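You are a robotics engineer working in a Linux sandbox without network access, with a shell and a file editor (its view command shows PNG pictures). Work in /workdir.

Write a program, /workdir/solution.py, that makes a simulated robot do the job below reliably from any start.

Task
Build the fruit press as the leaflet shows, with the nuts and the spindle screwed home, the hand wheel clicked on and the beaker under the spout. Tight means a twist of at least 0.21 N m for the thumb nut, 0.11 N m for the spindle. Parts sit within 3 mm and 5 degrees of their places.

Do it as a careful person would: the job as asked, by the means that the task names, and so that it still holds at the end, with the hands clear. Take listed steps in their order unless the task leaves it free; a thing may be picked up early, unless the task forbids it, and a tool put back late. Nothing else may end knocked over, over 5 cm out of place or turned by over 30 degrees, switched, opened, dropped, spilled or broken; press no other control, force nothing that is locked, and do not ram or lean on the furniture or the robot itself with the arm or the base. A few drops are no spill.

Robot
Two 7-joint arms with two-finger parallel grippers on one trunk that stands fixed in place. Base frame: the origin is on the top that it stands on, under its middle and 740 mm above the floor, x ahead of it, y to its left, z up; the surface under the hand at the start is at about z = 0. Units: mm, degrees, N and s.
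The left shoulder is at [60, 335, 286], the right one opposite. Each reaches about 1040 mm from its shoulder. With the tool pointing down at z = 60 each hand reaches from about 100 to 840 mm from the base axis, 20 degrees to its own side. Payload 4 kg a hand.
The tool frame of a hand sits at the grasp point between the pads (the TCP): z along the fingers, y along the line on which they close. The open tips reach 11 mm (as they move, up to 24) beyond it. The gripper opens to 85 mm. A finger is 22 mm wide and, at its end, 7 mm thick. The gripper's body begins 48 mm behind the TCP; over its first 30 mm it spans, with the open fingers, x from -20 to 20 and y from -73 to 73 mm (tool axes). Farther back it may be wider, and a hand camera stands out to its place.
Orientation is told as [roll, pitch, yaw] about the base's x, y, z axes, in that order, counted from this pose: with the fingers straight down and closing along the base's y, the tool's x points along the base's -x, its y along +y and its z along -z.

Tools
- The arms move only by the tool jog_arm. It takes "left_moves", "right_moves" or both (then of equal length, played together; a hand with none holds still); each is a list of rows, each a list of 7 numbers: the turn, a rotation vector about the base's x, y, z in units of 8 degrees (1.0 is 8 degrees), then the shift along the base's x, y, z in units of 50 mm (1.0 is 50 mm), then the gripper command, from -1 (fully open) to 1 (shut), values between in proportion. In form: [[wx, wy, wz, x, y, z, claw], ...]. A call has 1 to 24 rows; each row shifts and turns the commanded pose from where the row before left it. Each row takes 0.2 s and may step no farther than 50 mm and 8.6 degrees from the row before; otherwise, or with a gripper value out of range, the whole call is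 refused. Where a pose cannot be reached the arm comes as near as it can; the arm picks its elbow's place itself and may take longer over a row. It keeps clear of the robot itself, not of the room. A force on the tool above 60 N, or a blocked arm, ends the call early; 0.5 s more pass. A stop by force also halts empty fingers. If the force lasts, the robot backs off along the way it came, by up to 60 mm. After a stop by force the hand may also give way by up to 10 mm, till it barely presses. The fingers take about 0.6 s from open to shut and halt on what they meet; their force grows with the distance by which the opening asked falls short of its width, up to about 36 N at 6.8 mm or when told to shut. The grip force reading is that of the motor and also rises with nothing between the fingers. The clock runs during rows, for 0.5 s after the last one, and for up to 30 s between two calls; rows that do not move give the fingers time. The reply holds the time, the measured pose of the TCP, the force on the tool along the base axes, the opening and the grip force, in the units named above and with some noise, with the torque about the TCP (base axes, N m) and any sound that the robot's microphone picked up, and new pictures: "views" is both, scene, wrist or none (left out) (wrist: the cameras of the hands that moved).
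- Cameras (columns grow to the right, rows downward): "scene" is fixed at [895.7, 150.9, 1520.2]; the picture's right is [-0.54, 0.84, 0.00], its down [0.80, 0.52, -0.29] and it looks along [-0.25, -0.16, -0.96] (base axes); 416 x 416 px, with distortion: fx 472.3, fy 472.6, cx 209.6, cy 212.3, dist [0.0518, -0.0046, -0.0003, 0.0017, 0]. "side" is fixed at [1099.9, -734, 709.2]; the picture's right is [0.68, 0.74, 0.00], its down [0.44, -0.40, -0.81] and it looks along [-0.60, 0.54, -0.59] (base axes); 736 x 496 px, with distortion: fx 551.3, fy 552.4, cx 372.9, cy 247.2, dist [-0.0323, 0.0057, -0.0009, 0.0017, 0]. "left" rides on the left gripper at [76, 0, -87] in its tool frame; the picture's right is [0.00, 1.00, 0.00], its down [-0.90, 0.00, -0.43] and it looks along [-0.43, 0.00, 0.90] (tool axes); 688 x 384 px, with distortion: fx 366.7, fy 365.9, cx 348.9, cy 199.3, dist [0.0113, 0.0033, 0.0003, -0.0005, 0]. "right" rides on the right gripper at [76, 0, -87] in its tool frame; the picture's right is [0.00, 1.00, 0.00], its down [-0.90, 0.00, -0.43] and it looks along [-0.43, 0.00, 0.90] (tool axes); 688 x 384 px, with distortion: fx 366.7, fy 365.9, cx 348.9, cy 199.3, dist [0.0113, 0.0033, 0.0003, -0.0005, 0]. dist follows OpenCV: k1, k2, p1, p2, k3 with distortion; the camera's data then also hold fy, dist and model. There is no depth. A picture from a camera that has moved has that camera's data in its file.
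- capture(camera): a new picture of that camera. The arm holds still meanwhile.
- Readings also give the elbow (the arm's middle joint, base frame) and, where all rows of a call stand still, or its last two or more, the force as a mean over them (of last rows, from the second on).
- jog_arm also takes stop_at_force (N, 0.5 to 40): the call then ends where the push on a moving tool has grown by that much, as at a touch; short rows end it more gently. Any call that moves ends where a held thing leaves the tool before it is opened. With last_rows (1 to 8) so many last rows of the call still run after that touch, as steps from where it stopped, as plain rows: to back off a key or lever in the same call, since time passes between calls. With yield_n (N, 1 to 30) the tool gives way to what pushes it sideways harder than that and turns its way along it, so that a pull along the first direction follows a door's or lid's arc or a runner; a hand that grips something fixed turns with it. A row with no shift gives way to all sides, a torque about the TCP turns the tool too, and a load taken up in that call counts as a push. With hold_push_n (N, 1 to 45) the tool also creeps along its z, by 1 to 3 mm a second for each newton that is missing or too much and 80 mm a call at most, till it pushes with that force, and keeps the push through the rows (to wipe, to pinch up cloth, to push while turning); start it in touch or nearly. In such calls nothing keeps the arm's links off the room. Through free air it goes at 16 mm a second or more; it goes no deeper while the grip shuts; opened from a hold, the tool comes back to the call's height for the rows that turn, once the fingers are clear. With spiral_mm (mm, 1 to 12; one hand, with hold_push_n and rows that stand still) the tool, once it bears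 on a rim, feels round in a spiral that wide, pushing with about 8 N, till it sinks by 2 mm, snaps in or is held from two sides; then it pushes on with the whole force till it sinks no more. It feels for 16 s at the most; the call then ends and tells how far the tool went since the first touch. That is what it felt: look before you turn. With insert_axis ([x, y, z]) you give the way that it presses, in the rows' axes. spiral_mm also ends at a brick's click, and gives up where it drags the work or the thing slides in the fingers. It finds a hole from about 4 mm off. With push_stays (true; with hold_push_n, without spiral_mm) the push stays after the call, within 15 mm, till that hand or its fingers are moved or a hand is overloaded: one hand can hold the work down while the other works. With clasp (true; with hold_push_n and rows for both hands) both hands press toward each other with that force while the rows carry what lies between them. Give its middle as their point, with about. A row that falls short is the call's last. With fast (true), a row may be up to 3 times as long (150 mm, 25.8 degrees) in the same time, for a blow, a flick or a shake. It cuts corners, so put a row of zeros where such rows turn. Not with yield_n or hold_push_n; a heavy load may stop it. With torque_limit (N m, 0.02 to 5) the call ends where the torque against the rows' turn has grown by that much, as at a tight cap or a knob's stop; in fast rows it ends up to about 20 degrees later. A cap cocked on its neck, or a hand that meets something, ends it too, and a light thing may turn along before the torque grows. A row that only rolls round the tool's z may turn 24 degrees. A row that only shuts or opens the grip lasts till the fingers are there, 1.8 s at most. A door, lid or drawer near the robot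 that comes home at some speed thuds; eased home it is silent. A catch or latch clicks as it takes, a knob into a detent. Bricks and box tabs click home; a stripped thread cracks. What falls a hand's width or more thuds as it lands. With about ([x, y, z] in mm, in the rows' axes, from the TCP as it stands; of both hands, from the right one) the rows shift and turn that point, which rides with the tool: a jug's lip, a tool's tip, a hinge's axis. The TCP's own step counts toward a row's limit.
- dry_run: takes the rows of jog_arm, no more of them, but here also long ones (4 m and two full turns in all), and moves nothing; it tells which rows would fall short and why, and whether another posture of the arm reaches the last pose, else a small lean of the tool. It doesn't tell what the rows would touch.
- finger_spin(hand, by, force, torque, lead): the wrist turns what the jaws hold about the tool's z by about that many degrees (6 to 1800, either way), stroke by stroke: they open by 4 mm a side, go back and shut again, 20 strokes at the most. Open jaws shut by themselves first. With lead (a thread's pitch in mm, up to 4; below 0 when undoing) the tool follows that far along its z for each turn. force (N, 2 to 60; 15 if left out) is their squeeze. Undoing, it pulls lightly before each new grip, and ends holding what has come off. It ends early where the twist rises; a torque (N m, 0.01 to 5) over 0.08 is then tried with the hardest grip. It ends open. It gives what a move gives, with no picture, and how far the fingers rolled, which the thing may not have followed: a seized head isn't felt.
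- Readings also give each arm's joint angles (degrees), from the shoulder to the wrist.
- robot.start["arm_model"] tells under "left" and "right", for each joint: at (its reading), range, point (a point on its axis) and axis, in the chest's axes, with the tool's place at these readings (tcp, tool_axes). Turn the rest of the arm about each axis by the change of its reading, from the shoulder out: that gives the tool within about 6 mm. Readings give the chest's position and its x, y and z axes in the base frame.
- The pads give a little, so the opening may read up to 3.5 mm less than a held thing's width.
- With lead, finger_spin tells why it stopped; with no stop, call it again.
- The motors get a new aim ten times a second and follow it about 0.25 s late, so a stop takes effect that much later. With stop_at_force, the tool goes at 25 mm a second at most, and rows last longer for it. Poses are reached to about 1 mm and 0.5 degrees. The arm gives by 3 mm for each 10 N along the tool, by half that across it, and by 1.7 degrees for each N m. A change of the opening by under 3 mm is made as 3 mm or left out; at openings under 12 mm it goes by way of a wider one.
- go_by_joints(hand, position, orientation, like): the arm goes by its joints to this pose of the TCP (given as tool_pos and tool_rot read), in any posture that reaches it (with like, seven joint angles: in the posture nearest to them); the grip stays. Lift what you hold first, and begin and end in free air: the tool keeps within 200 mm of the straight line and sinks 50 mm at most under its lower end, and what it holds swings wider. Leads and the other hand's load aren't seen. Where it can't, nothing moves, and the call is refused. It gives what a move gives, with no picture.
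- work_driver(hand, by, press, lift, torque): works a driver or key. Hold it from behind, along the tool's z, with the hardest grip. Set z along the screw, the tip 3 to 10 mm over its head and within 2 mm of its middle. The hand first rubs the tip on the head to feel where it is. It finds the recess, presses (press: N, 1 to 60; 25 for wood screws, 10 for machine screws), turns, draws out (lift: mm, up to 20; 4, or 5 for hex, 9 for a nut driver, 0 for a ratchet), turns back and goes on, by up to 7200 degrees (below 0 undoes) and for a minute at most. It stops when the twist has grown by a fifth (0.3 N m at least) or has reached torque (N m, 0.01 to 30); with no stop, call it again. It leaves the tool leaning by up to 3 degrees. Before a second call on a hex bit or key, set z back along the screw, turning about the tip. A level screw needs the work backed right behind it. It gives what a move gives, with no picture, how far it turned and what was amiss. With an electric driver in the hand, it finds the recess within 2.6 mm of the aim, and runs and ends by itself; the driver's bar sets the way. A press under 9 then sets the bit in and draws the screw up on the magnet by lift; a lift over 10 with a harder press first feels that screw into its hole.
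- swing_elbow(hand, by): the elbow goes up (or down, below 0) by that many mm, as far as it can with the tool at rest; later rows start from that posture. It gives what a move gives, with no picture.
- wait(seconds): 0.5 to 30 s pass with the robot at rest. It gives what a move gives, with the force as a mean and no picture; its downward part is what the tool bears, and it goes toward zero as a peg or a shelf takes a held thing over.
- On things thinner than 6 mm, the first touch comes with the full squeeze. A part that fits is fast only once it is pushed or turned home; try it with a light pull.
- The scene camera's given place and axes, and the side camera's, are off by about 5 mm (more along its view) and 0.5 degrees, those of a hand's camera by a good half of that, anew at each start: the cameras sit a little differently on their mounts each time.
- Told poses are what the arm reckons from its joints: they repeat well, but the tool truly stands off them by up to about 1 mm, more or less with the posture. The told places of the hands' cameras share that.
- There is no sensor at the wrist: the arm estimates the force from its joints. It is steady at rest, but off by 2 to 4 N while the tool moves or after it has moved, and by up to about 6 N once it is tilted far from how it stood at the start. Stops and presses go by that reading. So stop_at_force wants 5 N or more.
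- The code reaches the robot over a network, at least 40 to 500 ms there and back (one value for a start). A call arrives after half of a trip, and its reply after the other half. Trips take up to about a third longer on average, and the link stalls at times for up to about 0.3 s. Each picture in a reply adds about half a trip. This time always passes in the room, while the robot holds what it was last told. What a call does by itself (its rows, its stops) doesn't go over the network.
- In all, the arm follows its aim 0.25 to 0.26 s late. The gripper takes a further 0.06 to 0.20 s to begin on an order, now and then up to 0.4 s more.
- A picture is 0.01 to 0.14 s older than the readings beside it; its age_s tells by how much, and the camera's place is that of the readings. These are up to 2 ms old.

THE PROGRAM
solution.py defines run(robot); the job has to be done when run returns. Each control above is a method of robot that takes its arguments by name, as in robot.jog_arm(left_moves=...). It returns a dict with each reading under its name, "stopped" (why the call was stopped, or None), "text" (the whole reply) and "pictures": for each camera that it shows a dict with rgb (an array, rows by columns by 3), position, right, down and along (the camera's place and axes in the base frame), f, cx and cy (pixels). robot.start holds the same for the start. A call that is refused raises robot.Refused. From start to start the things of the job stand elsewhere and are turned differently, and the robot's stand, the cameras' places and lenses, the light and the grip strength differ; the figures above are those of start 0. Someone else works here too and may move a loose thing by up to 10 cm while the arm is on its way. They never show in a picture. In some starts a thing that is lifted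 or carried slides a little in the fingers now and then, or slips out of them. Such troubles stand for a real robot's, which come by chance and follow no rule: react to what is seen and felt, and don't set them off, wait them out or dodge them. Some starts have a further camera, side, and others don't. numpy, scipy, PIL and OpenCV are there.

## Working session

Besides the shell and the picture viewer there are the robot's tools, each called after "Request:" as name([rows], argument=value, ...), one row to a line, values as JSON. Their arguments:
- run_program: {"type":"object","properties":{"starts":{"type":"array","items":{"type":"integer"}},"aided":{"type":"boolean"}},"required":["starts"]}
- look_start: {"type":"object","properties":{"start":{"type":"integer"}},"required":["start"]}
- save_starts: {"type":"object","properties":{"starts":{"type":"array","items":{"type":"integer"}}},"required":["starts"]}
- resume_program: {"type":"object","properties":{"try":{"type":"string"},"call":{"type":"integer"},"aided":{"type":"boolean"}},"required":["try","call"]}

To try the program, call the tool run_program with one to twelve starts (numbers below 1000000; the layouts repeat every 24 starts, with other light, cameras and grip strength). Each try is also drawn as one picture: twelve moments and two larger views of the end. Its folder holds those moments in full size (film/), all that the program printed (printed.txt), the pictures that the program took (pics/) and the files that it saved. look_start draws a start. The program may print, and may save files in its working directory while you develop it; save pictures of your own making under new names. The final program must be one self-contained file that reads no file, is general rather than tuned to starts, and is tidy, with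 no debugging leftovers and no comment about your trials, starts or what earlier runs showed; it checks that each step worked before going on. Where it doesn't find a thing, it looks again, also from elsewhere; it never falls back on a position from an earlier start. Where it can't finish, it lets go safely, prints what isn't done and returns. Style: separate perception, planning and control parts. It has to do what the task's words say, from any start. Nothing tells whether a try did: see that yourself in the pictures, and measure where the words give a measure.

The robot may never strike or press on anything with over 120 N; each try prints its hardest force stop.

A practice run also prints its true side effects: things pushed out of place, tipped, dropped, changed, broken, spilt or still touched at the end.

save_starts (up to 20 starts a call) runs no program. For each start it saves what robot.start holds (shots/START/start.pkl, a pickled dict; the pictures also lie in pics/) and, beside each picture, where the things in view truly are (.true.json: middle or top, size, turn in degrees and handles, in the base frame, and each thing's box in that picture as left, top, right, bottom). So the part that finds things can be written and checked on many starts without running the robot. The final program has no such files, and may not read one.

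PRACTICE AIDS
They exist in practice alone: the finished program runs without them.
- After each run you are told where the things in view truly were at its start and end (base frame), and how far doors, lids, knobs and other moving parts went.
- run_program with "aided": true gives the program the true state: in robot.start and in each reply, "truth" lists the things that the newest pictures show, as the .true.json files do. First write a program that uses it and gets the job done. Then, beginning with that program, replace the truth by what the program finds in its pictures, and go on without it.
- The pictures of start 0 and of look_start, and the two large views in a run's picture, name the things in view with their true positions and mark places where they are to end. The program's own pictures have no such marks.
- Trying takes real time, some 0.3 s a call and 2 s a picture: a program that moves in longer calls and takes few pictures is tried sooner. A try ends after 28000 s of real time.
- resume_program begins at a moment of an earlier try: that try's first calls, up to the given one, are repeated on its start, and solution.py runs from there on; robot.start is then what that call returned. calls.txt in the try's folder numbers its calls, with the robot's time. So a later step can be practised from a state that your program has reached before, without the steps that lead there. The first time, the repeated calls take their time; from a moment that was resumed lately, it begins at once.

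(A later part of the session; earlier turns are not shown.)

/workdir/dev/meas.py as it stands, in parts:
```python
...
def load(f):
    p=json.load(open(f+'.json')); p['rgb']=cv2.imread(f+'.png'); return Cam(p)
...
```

```bash
cd /workdir; ls; ls dev runs; cat dev/base.py; cat dev/meas.py
```

```text
dev
pics
runs
shots
solution.py
start0
tmp
tools_a.py
tools_b.py
tools_c.py
tools_d.py
tools_e.py
dev:
base.py
ex1.py
ex2.py
ex3.py
ex4.py
kin0.py
meas.py
mont.py

runs:
003_start21
004_start21
005_start21
006_start1
006_start2
006_start21
006_start4
import numpy as np, cv2
from scipy.spatial.transform import Rotation as Rot
R_DOWN=np.diag([-1.,1.,-1.])
def rpy_to_R(rpy): return Rot.from_euler('xyz',rpy,degrees=True).as_matrix()@R_DOWN
def R_to_rpy(R): return Rot.from_matrix(R@R_DOWN).as_euler('xyz',degrees=True)
def Rz(a): return Rot.from_euler('z',a,degrees=True).as_matrix()
class Cam:
    def __init__(s,p):
        s.rgb=p.get('rgb'); s.pos=np.array(p['position'],float)
        R=np.array([p['right'],p['down'],p['along']],float)
        u,_,vt=np.linalg.svd(R); s.R=u@vt
        s.K=np.array([[p['f'],0,p['cx']],[0,p.get('fy',p['f']),p['cy']],[0,0,1.]])
        s.dist=np.array(p.get('dist',[0]*5),float)
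    def project(s,P):
        P=np.asarray(P,float); q=(P-s.pos)@s.R.T
        x=q[...,0]/q[...,2]; y=q[...,1]/q[...,2]; r2=x*x+y*y
        k1,k2,p1,p2,k3=s.dist
        g=1+k1*r2+k2*r2*r2+k3*r2**3
        xd=x*g+2*p1*x*y+p2*(r2+2*x*x); yd=y*g+p1*(r2+2*y*y)+2*p2*x*y
        return np.stack([s.K[0,0]*xd+s.K[0,2],s.K[1,1]*yd+s.K[1,2]],-1)
    def rays(s,uv):
        uv=np.asarray(uv,float); sh=uv.shape[:-1]
        n=cv2.undistortPoints(uv.reshape(-1,1,2),s.K,s.dist).reshape(-1,2)
        d=np.c_[n,np.ones(len(n))]@s.R
        return d.reshape(*sh,3)
    def on_plane(s,uv,z):
        d=s.rays(uv); t=(z-s.pos[2])/d[...,2]
        return s.pos+d*t[...,None]
def tri(cams,uvs):
    A=np.zeros((3,3));b=np.zeros(3)
    for c,uv in zip(cams,uvs):
        d=c.rays(np.array(uv,float)); d/=np.linalg.norm(d); M=np.eye(3)-np.outer(d,d); A+=M;b+=M@c.pos
    return np.linalg.solve(A,b)
class Arm:
    def __init__(s,robot,hand):
        s.r=robot; s.h=hand; s.last=robot.start; s.claw=-1.
    @property
    def pos(s): return np.array(s.last[s.h+'_tool_pos'],float)
    @property
    def R(s): return rpy_to_R(s.last[s.h+'_tool_rot'])
    def jog(s,rows,**kw):
        for i in range(0,len(rows),24):
            s.last=s.r.jog_arm(**{s.h+'_moves':[list(map(float,r)) for r in rows[i:i+24]]},**kw)
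            if s.last['stopped']: print('STOP',s.last['stopped']); break
        return s.last
    def rows_to(s,p,R=None,step=40,turn=8):
        d=np.array(p,float)-s.pos
        w=np.zeros(3) if R is None else Rot.from_matrix(R@s.R.T).as_rotvec(degrees=True)
        n=int(max(1,np.ceil(np.linalg.norm(d)/step),np.ceil(np.linalg.norm(w)/turn)))
        return [list(w/n/8)+list(d/n/50)+[s.claw]]*n
    def go(s,p,R=None,step=40,turn=8,**kw):
        s.jog(s.rows_to(p,R,step,turn),**kw)
        e=s.pos-np.array(p); ea=0 if R is None else np.linalg.norm(Rot.from_matrix(R@s.R.T).as_rotvec(degrees=True))
        print(s.h,'go',np.round(p,1),'err',e.round(1),round(ea,2),'j',s.last[s.h+'_joint angles'],'F',s.last[s.h+'_contact_force'],'t',s.last['time_s'])
        return s.last
    def grip(s,claw):
        s.claw=claw; s.jog([[0]*6+[claw]]); print('grip',claw,s.last[s.h+'_grip_width'],s.last[s.h+'_grasp_force'])
    def snap(s):
        r=s.r.capture(camera=s.h); return Cam(r['pictures'][s.h])
CAM_T=np.array([76,0,-87.]); CAM_A=np.array([-.43,0,.9])/np.hypot(.43,.9)
def view_pose(target,dist,yaw,pitch=0):
    """TCP pose whose camera looks at target from dist; pitch>0 tilts the view further from the vertical"""
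    R=Rz(yaw)@rpy_to_R([0,-pitch,0])
    cam=np.array(target,float)-dist*(R@CAM_A)
    return cam-R@CAM_T,R
import sys,json; sys.path.insert(0,'/workdir/dev')
from base import *
np.set_printoptions(suppress=True,precision=2,linewidth=150)
def load(f):
    p=json.load(open(f+'.json')); p['rgb']=cv2.imread(f+'.png'); return Cam(p)
def ortho(c,o,u,v,ur,vr,s=6,grid=10,label=''):
    """u to the right, v up"""
    U,V=np.meshgrid(np.arange(ur[0],ur[1],1/s),np.arange(vr[1],vr[0],-1/s))
    P=np.array(o,float)+U[...,None]*np.array(u,float)+V[...,None]*np.array(v,float)
    m=c.project(P).astype(np.float32)
    im=cv2.remap(c.rgb,m[...,0],m[...,1],cv2.INTER_CUBIC)
    ov=im.copy()
    for a in range(int(np.ceil(ur[0]/grid)*grid),int(ur[1]),grid):
        x=int(round((a-ur[0])*s)); cv2.line(ov,(x,0),(x,im.shape[0]),(255,0,0),1)
    for a in range(int(np.ceil(vr[0]/grid)*grid),int(vr[1]),grid):
        y=int(round((vr[1]-a)*s)); cv2.line(ov,(0,y),(im.shape[1],y),(255,0,0),1)
    im=cv2.addWeighted(im,.7,ov,.3,0)
    for a in range(int(np.ceil(ur[0]/grid)*grid),int(ur[1]),grid):
        cv2.putText(im,str(a),(int(round((a-ur[0])*s))+1,10),0,.35,(255,0,0),1)
    for a in range(int(np.ceil(vr[0]/grid)*grid),int(vr[1]),grid):
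        cv2.putText(im,str(a),(1,int(round((vr[1]-a)*s))-2),0,.35,(255,0,0),1)
    cv2.putText(im,label,(30,im.shape[0]-5),0,.5,(255,0,255),1)
    return im
def hcat(ims):
    h=max(i.shape[0] for i in ims)
    return np.hstack([np.pad(i,((0,h-i.shape[0]),(0,4),(0,0))) for i in ims])
def vcat(ims):
    w=max(i.shape[1] for i in ims)
    return np.vstack([np.pad(i,((0,4),(0,w-i.shape[1]),(0,0))) for i in ims])
import copy
from scipy.optimize import least_squares
def corrected(c,d):
    c=copy.copy(c); c.pos=c.pos+np.array(d[:3])@c.R; c.R=Rot.from_rotvec(d[3:6],degrees=True).as_matrix().T@c.R
    if len(d)>6: c.K=c.K.copy(); c.K[0,0]*=1+d[6]/100; c.K[1,1]*=1+d[6]/100
    return c
def circle(cx,cy,z,r,n=48):
    a=np.arange(n)*2*np.pi/n
    return np.c_[cx+r*np.cos(a),cy+r*np.sin(a),np.full(n,z)],np.c_[-np.sin(a),np.cos(a),np.zeros(n)]
def seg(a,b,n):
    a=np.array(a,float);b=np.array(b,float);t=(np.arange(n)+1)/(n+1)
    return a+t[:,None]*(b-a),np.tile((b-a)/np.linalg.norm(b-a),(n,1))
def join(L): return np.vstack([l[0] for l in L]),np.vstack([l[1] for l in L])
def rect(cx,cy,z,sx,sy,nx=3,ny=3):
    c=[(cx-sx/2,cy-sy/2,z),(cx+sx/2,cy-sy/2,z),(cx+sx/2,cy+sy/2,z),(cx-sx/2,cy+sy/2,z)]
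    return join([seg(c[i],c[(i+1)%4],(nx,ny)[i%2]) for i in range(4)])
def xf(m,x,y,a,z=0):
    R=Rz(a); return m[0]@R.T+[x,y,z],m[1]@R.T
def find_edges(c,P,T,reach,feat=None):
    uv=c.project(P); t=c.project(P+.3*T)-uv; t/=np.linalg.norm(t,axis=1)[:,None]; n=np.c_[-t[:,1],t[:,0]]
    s=np.arange(-reach-1,reach+1.01,.5)
    im=c.rgb.astype(np.float32) if feat is None else feat(c.rgb.astype(np.float32))
    acc=0
    for k in (-1,0,1):
        q=(uv[:,None]+s[None,:,None]*n[:,None]+k*t[:,None]).astype(np.float32)
        acc=acc+cv2.remap(im,q[...,0],q[...,1],cv2.INTER_LINEAR,borderMode=cv2.BORDER_REPLICATE).reshape(len(P),len(s),-1)/3
    g=np.linalg.norm(acc[:,2:]-acc[:,:-2],axis=2); s=s[1:-1]
    i=np.argmax(g[:,1:-1],1)+1; r=np.arange(len(P))
    a,b,cc=g[r,i-1],g[r,i],g[r,i+1]
    off=s[i]+.5*np.clip((a-cc)/(2*(a-2*b+cc)-1e-6),-1,1)
    h,w=c.rgb.shape[:2]
    ok=(b>8)&(b>=a)&(b>=cc)&(uv[:,0]>3)&(uv[:,0]<w-4)&(uv[:,1]>3)&(uv[:,1]<h-4)
    return uv+off[:,None]*n,n,ok
def bundle(cams,model,x0,camd,reaches=(8,5,3,2,2),feat=None,prior=None):
    x=np.array(x0,float)
    for reach in reaches:
        obs=[]
        for c in cams:
            P,T=model(x); obs.append(find_edges(corrected(c,camd(x)),P,T,reach,feat))
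        def res(x):
            P,T=model(x)
            r=[(((corrected(c,camd(x)).project(P)-e)*n).sum(1))[ok] for c,(e,n,ok) in zip(cams,obs)]
            if prior: r.append(prior(x))
            return np.concatenate(r)
        o=least_squares(res,x,loss='cauchy',f_scale=max(.4,reach/5)); x=o.x
    print('n',len(o.fun),'med',np.median(np.abs(o.fun)).round(3))
    return x
```

```bash
cd /workdir; cat dev/kin0.py; cat dev/ex4.py; cat dev/ex3.py; cat dev/mont.py; ls runs/006_start1/pics runs/005_start21/pics
```

```text
import numpy as np
from scipy.spatial.transform import Rotation as Rot
class Kin:
    def __init__(s,start,hand):
        m=start['arm_model'][hand]
        s.q0=np.array(m['at']); s.lim=np.array(m['range']); off=np.array(start['chest position'])
        s.pt=np.array(m['point'])+off; s.ax=np.array(m['axis']); s.ax/=np.linalg.norm(s.ax,axis=1)[:,None]
        s.tcp=np.array(m['tcp'])+off; s.R=np.array(m['tool_axes']).T
    def fk(s,q):
        R=np.eye(3);t=np.zeros(3);P=[];A=[]
        for i in range(7):
            P.append(R@s.pt[i]+t);A.append(R@s.ax[i])
            Ri=Rot.from_rotvec(s.ax[i]*np.radians(q[i]-s.q0[i])).as_matrix()
            t=t+R@(s.pt[i]-Ri@s.pt[i]);R=R@Ri
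        return R@s.tcp+t,R@s.R,np.array(P),np.array(A)
def run(robot):
    L=Arm(robot,'left');Rr=Arm(robot,'right')
    t=[t for t in robot.start['truth'] if t['name']=='fruit press base'][0]
    a=t['yaw']-90; u=Rz(a)[:,0]; v=Rz(a)[:,1]; c=np.array([*t['centre'][:2],0])-28.5*u
    def turn_to(A,p,R,yaw):
        sh=np.array([60,335 if A.h=='left' else -335])
        j7=A.last[A.h+'_joint angles'][6]; psi=180-j7 if A.h=='left' else 180+j7
        y0=R_to_rpy(A.R)[2]; az=np.degrees(np.arctan2(*(A.pos[:2]-sh)[::-1])); y0+=360*round((psi+az-y0)/360)
        p0=A.pos
        A.go([(p0[0]+p[0])/2,(p0[1]+p[1])/2,420],rpy_to_R([0,0,(y0+yaw)/2]),step=48,turn=8.4); A.go(p,R,step=48,turn=8.4)
    for A,s in ((L,1),(Rr,-1)):
        A.go(A.pos*[1,1,0]+[0,0,400])
        tgt=c-20*u+s*300*v
        p,R=view_pose(tgt,560,a+180,-25.5); turn_to(A,p,R,a+180); A.snap()
    robot.capture(camera='scene')
    if robot.start['left_tool_pos'][0] in (374.3,412.8):
        tg=np.array([520,420,200.]); R=rpy_to_R([0,0,180]); L.go(tg,R)
        for i in range(6):
            L.jog([[0]*6+[-1]]*(1+i%2)); print('zero',(L.pos-tg).round(1),L.last['left_tool_rot'], L.last['time_s'])
        r=robot.wait(seconds=1); print('wait',np.round(r['left_tool_pos']-tg,1),r['left_tool_rot'])
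        for i in range(6):
            L.go(tg,R); r=robot.capture(camera='left') if i<2 else robot.wait(seconds=.5); print('  then',np.round(r['left_tool_pos']-tg,1),r['left_tool_rot'])
        for i in range(5):
            L.jog([[0,0,0,0.01,0,0,-1]]); print('half mm',(L.pos-tg).round(1),L.last['left_tool_rot'])
        for i in range(4):
            L.jog([[0,0,0,0,0,-.1*(-1)**i,-1]]*4); print('20 mm',(L.pos-tg).round(1),L.last['left_tool_rot'])
        print(robot.dry_run(left_moves=[[0,0,0,8,0,0,-1]]))
        print(robot.dry_run(left_moves=[[0,0,0,1,0,0,-1]]))
def claw(w): return 1-2*w/85.
def run(robot):
    L=Arm(robot,'left');Rr=Arm(robot,'right')
    Rr.go([450,-250,380],rpy_to_R([0,0,-90]))
    Rr.go([400,-100,380],rpy_to_R([0,0,-179]))
    Rr.go([380,100,330]); Rr.grip(-1)
    for y,(x,z),d in [(212,(277,45),150),(112,(275,45),150)]:
        p,R=view_pose([x,y,z],d,-179,8)
        Rr.go(p+[30,0,30],R);Rr.go(p,R); Rr.snap()
    Rr.go([380,100,380]); Rr.go([420,-100,420],rpy_to_R([0,0,-270]))
    show=np.array([420,150,450.])
    def look(zoff):
        for pi,d in ((64.5,150),(100,150)):
            p,R=view_pose(show+[0,0,zoff],d,-270,pi); Rr.go(p,R); Rr.snap()
    p,R=view_pose(show,170,-270,64.5); Rr.go(p,R)
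    R=rpy_to_R([0,0,-180+.1])
    L.go([450,500,330],rpy_to_R([0,0,-90])); L.go([500,550,300],R)
    for name,(x,y),z,w in [('nut',(577.4,556),34,45),('wheel',(585.6,621.1),33,75),('spindle',(446,634.4),78,45),('beaker',(731,307),50,65)]:
        L.go([x-30,y,200],R); L.grip(claw(w)); L.go([x,y,z+70],R); L.snap(); L.go([x,y,z],R,step=10,stop_at_force=8); L.snap(); L.grip(1); L.snap()
        L.go([x,y,z+70],R,step=10); L.snap(); print(name,robot.wait(seconds=1)['left_contact_force'])
        L.go([x-100,y+50,330],R); L.go(show,R); look(-30)
        L.go([x-100,y+50,330],R); L.go([x,y,z+70],R); L.go([x,y,z+70],R); L.go([x,y,z],R,step=10,stop_at_force=8); L.grip(claw(w)); L.go([x,y,z+100],R)
import sys,cv2,numpy as np
out=sys.argv[1]; cols=int(sys.argv[2]); sc=float(sys.argv[3]); ims=[]
for f in sys.argv[4:]:
    im=cv2.imread(f)
    if sc!=1: im=cv2.resize(im,None,fx=sc,fy=sc,interpolation=cv2.INTER_CUBIC if sc>1 else cv2.INTER_AREA)
    cv2.putText(im,f.split('/')[-1][:-4],(4,16),0,0.5,(255,0,255),1); ims.append(im)
h=max(i.shape[0] for i in ims); w=max(i.shape[1] for i in ims)
rows=-(-len(ims)//cols); M=np.zeros((rows*h,cols*w,3),np.uint8)
for k,i in enumerate(ims): M[k//cols*h:k//cols*h+i.shape[0],k%cols*w:k%cols*w+i.shape[1]]=i
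cv2.imwrite(out,M)
runs/005_start21/pics:
000_left.json
000_left.png
000_right.json
000_right.png
000_scene.json
000_scene.png
000_side.json
000_side.png
009_right.json
009_right.png
012_right.json
012_right.png
024_left.json
024_left.png
027_left.json
027_left.png
029_left.json
029_left.png
031_left.json
031_left.png
038_right.json
038_right.png
040_right.json
040_right.png
053_left.json
053_left.png
055_left.json
055_left.png
058_left.json
058_left.png
060_left.json
060_left.png
067_right.json
067_right.png
069_right.json
069_right.png
082_left.json
082_left.png
084_left.json
084_left.png
086_left.json
086_left.png
089_left.json
089_left.png
095_right.json
095_right.png
097_right.json
097_right.png
110_left.json
110_left.png
112_left.json
112_left.png
114_left.json
114_left.png
117_left.json
117_left.png
122_right.json
122_right.png
125_right.json
125_right.png

runs/006_start1/pics:
000_left.json
000_left.png
000_right.json
000_right.png
000_scene.json
000_scene.png
000_side.json
000_side.png
005_left.json
005_left.png
010_right.json
010_right.png
011_scene.json
011_scene.png
022_left.json
022_left.png
```

```bash
cd /workdir; python3 dev/mont.py tmp/m1.png 2 1 runs/006_start1/pics/005_left.png runs/006_start1/pics/010_right.png runs/006_start2/pics/005_left.png runs/006_start2/pics/010_right.png runs/006_start4/pics/005_left.png runs/006_start4/pics/010_right.png runs/006_start21/pics/005_left.png runs/006_start21/pics/010_right.png; ls runs/003_start21/pics | grep png | tr '\n' ' '; ls runs/004_start21/pics | grep png | tr '\n' ' '
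```

```text
000_left.png 000_right.png 000_scene.png 000_side.png 005_right.png 008_right.png 010_right.png 012_right.png 015_right.png 017_right.png 019_right.png 022_right.png 024_right.png 029_right.png 032_right.png 034_right.png 037_right.png 042_left.png 044_left.png 048_left.png 050_left.png 052_left.png 055_left.png 057_left.png 059_left.png 000_left.png 000_right.png 000_scene.png 000_side.png 002_right.png 006_right.png 008_right.png 010_right.png 013_right.png 015_right.png 019_left.png 021_left.png 024_left.png 026_left.png 028_left.png 031_left.png 033_left.png 035_left.png 038_left.png 040_left.png 042_left.png 045_left.png 051_right.png 053_left.png 056_left.png 058_left.png 065_left.png 070_left.png 075_left.png 079_left.png 084_left.png 089_left.png 093_left.png 100_left.png 105_left.png 
```

View /workdir/tmp/m1.png

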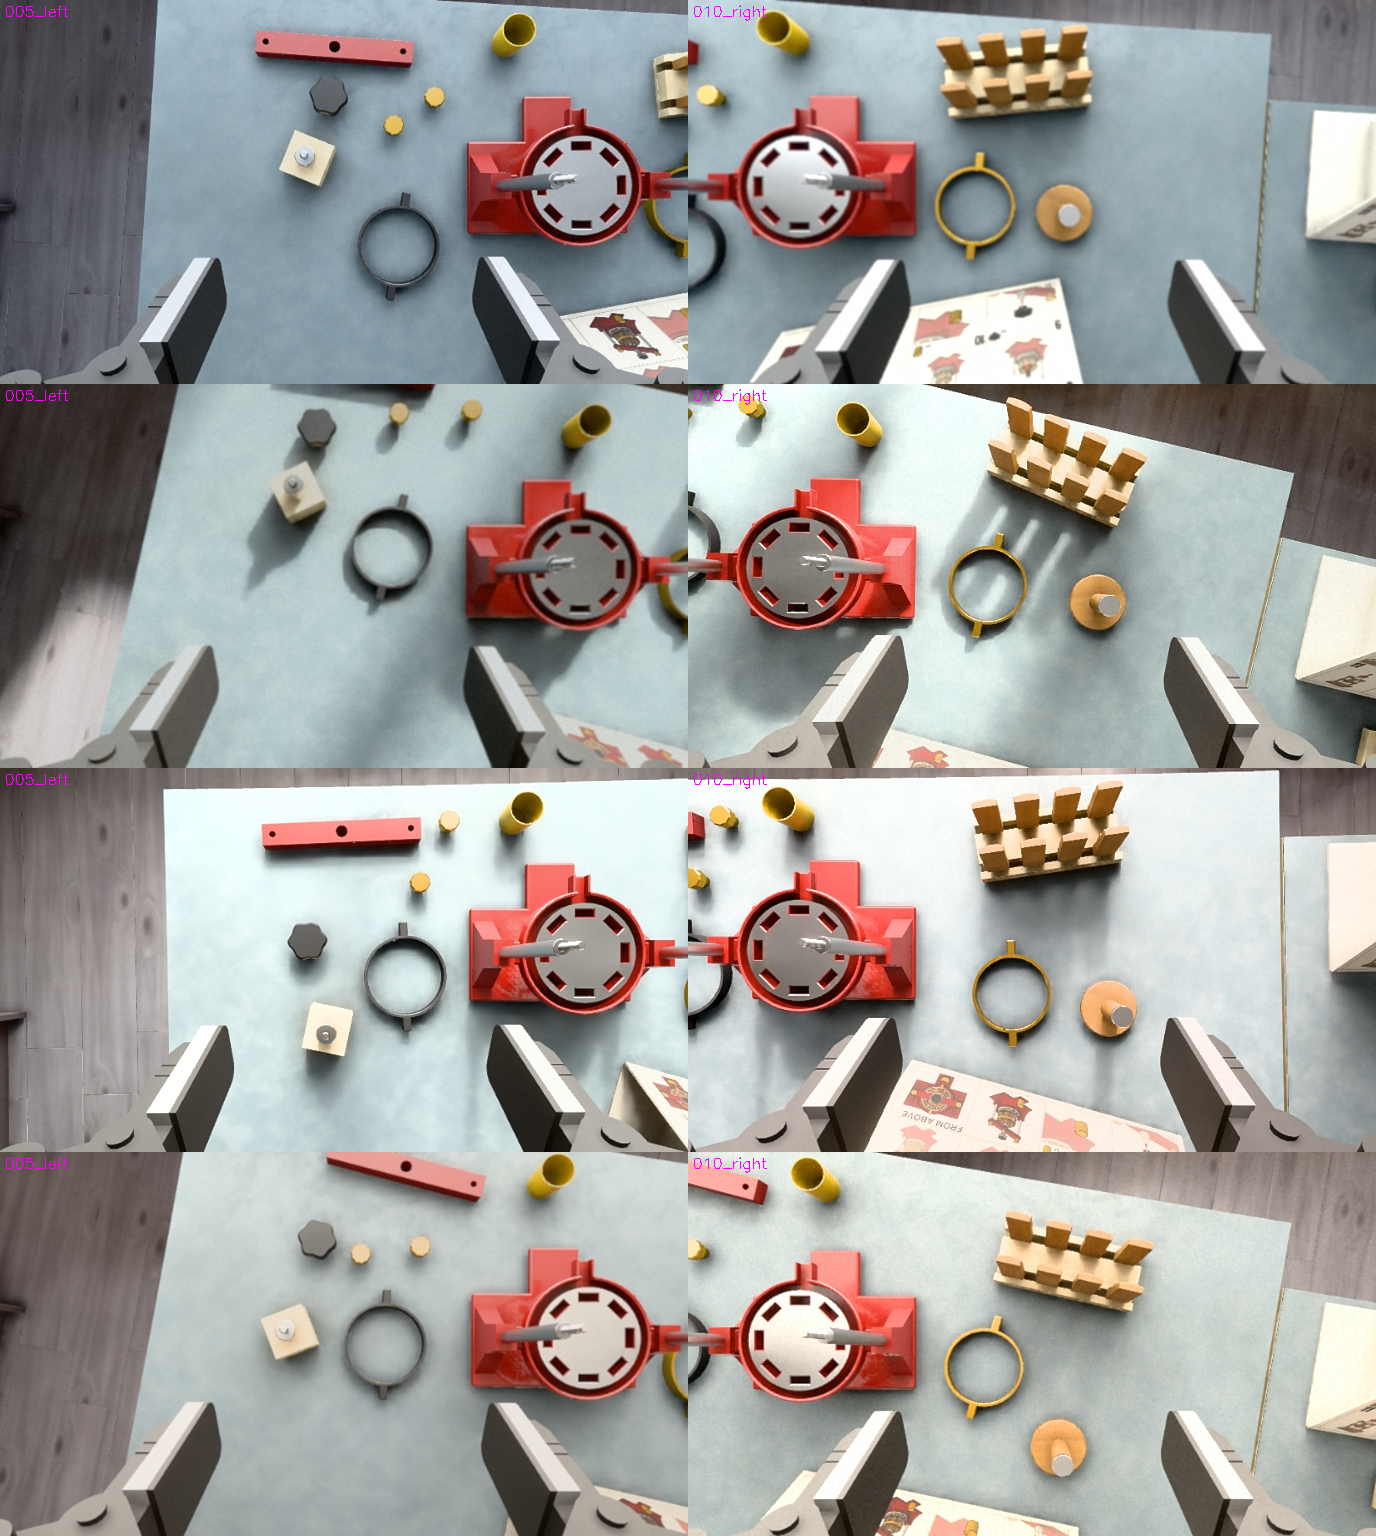

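View /workdir/start0/pics/000_side.png

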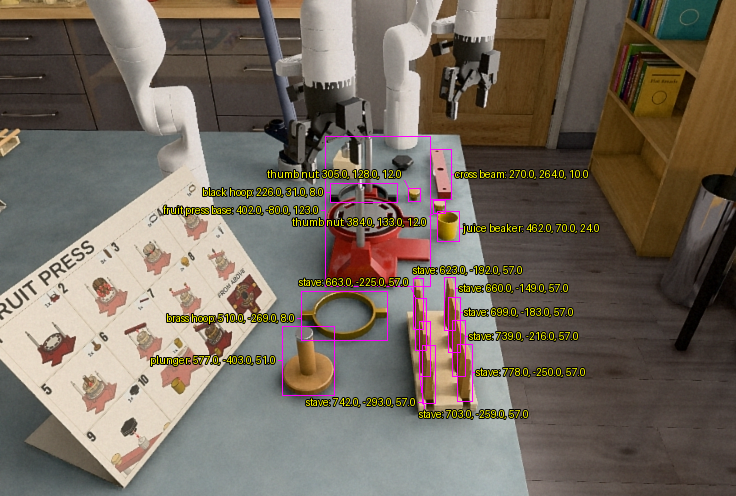

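```bash
cd /workdir; P=runs/003_start21/pics; python3 dev/mont.py tmp/m1.png 2 1 $P/005_right.png $P/008_right.png $P/010_right.png $P/012_right.png $P/015_right.png $P/017_right.png; P=runs/005_start21/pics;  python3 dev/mont.py tmp/m2.png 3 0.8 $P/024_left.png $P/031_left.png $P/038_right.png $P/053_left.png $P/060_left.png $P/067_right.png $P/082_left.png $P/089_left.png $P/095_right.png $P/110_left.png $P/117_left.png $P/122_right.png
```

```text
(no output)
```

View /workdir/tmp/m1.png

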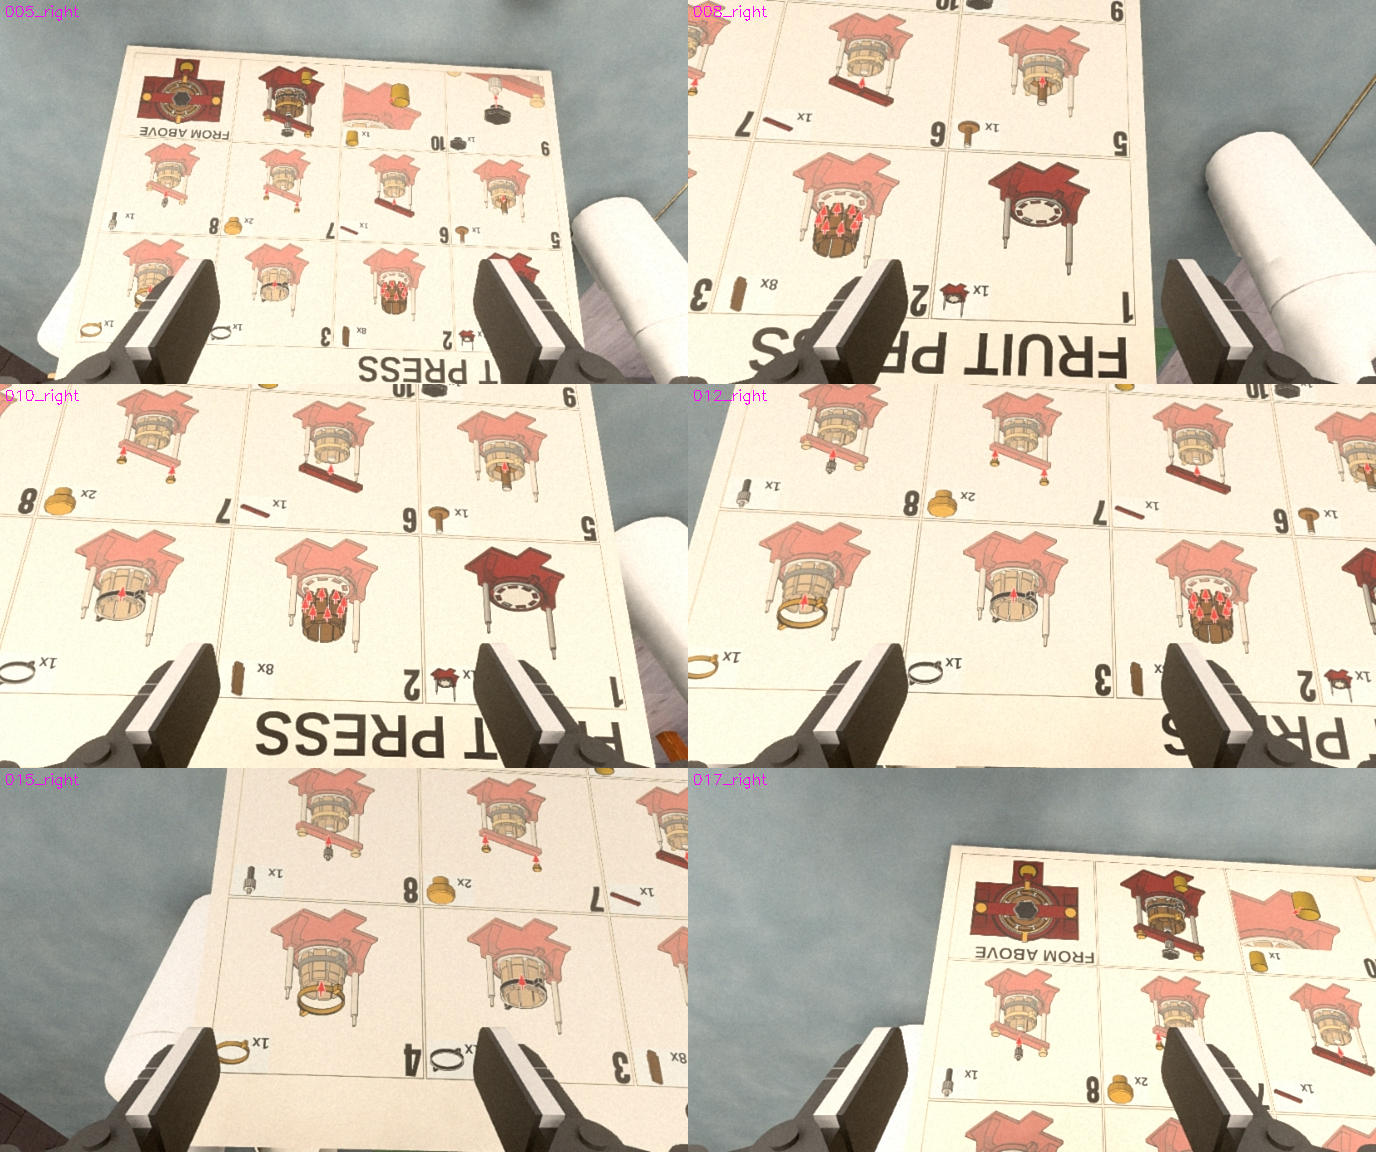

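View /workdir/tmp/m2.png

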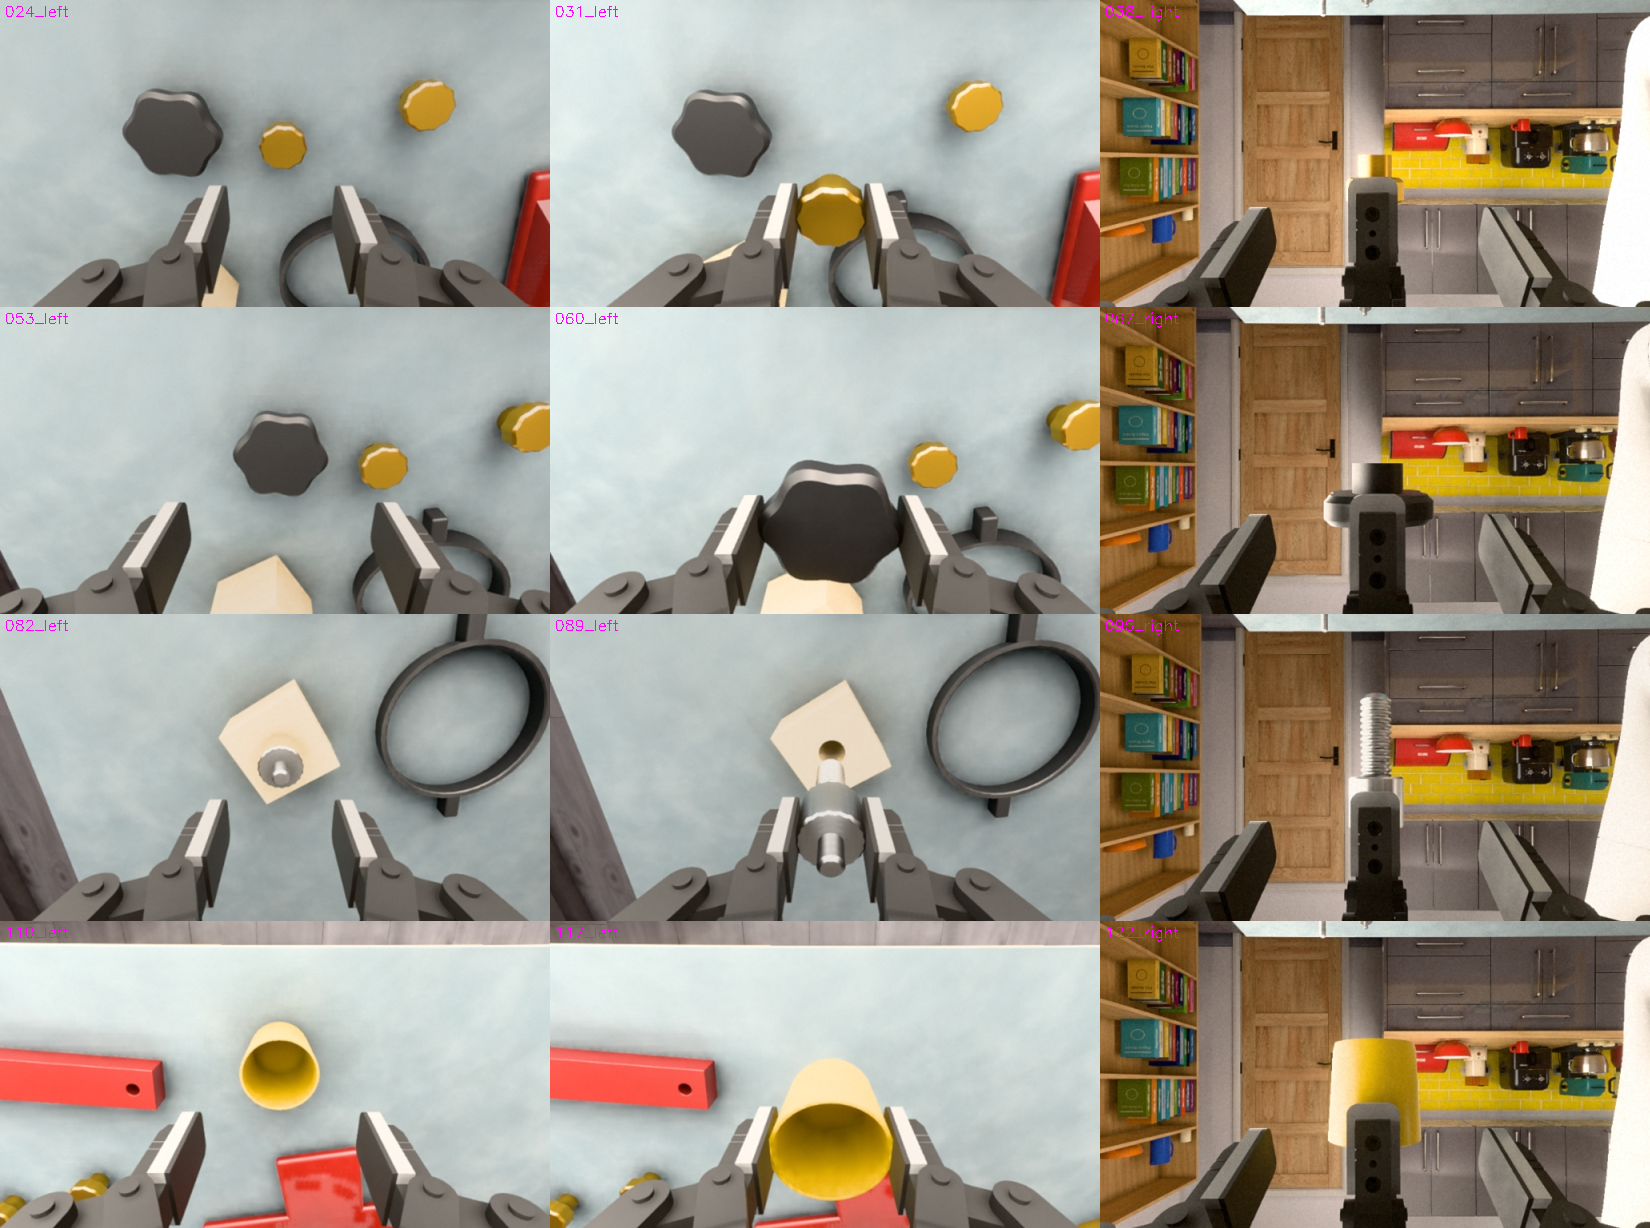

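```bash
cd /workdir; python3 - <<'E'
import pickle,cv2,numpy as np
s=pickle.load(open('shots/21/start.pkl','rb'))
print(s['arm_model']['left']['range'],s['arm_model']['right']['range'])
print([k for k in s])
a=cv2.imread('runs/006_start1/pics/010_right.png')[20:140,230:420]
b=cv2.imread('runs/006_start2/pics/005_left.png')[0:120,280:470]
c=cv2.imread('runs/006_start4/pics/010_right.png')[100:220,20:210]
d=cv2.imread('runs/004_start21/pics/070_left.png')[100:220,250:440]
im=np.vstack([np.hstack([a,b]),np.hstack([c,d])])
cv2.imwrite('tmp/z.png',cv2.resize(im,None,fx=4,fy=4,interpolation=cv2.INTER_NEAREST))
E
P=runs/004_start21/pics; python3 dev/mont.py tmp/m1.png 2 1 $P/065_left.png $P/075_left.png $P/084_left.png $P/093_left.png runs/003_start21/pics/029_right.png runs/003_start21/pics/032_right.png runs/003_start21/pics/034_right.png runs/003_start21/pics/037_right.png
```

```text
[[-175.0, 175.0], [-126.0, 126.0], [-175.0, 175.0], [2.0, 145.0], [-175.0, 175.0], [-117.0, 117.0], [-175.0, 175.0]] [[-175.0, 175.0], [-126.0, 126.0], [-175.0, 175.0], [2.0, 145.0], [-175.0, 175.0], [-117.0, 117.0], [-175.0, 175.0]]
['stopped', 'text', 'time_s', 'left_tool_pos', 'left_tool_rot', 'left_contact_force', 'left_wrist_torque', 'left_grip_width', 'left_grasp_force', 'left_joint angles', 'left_elbow', 'right_tool_pos', 'right_tool_rot', 'right_contact_force', 'right_wrist_torque', 'right_grip_width', 'right_grasp_force', 'right_joint angles', 'right_elbow', 'chest position', 'chest axes', 'pictures', 'arm_model']
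```

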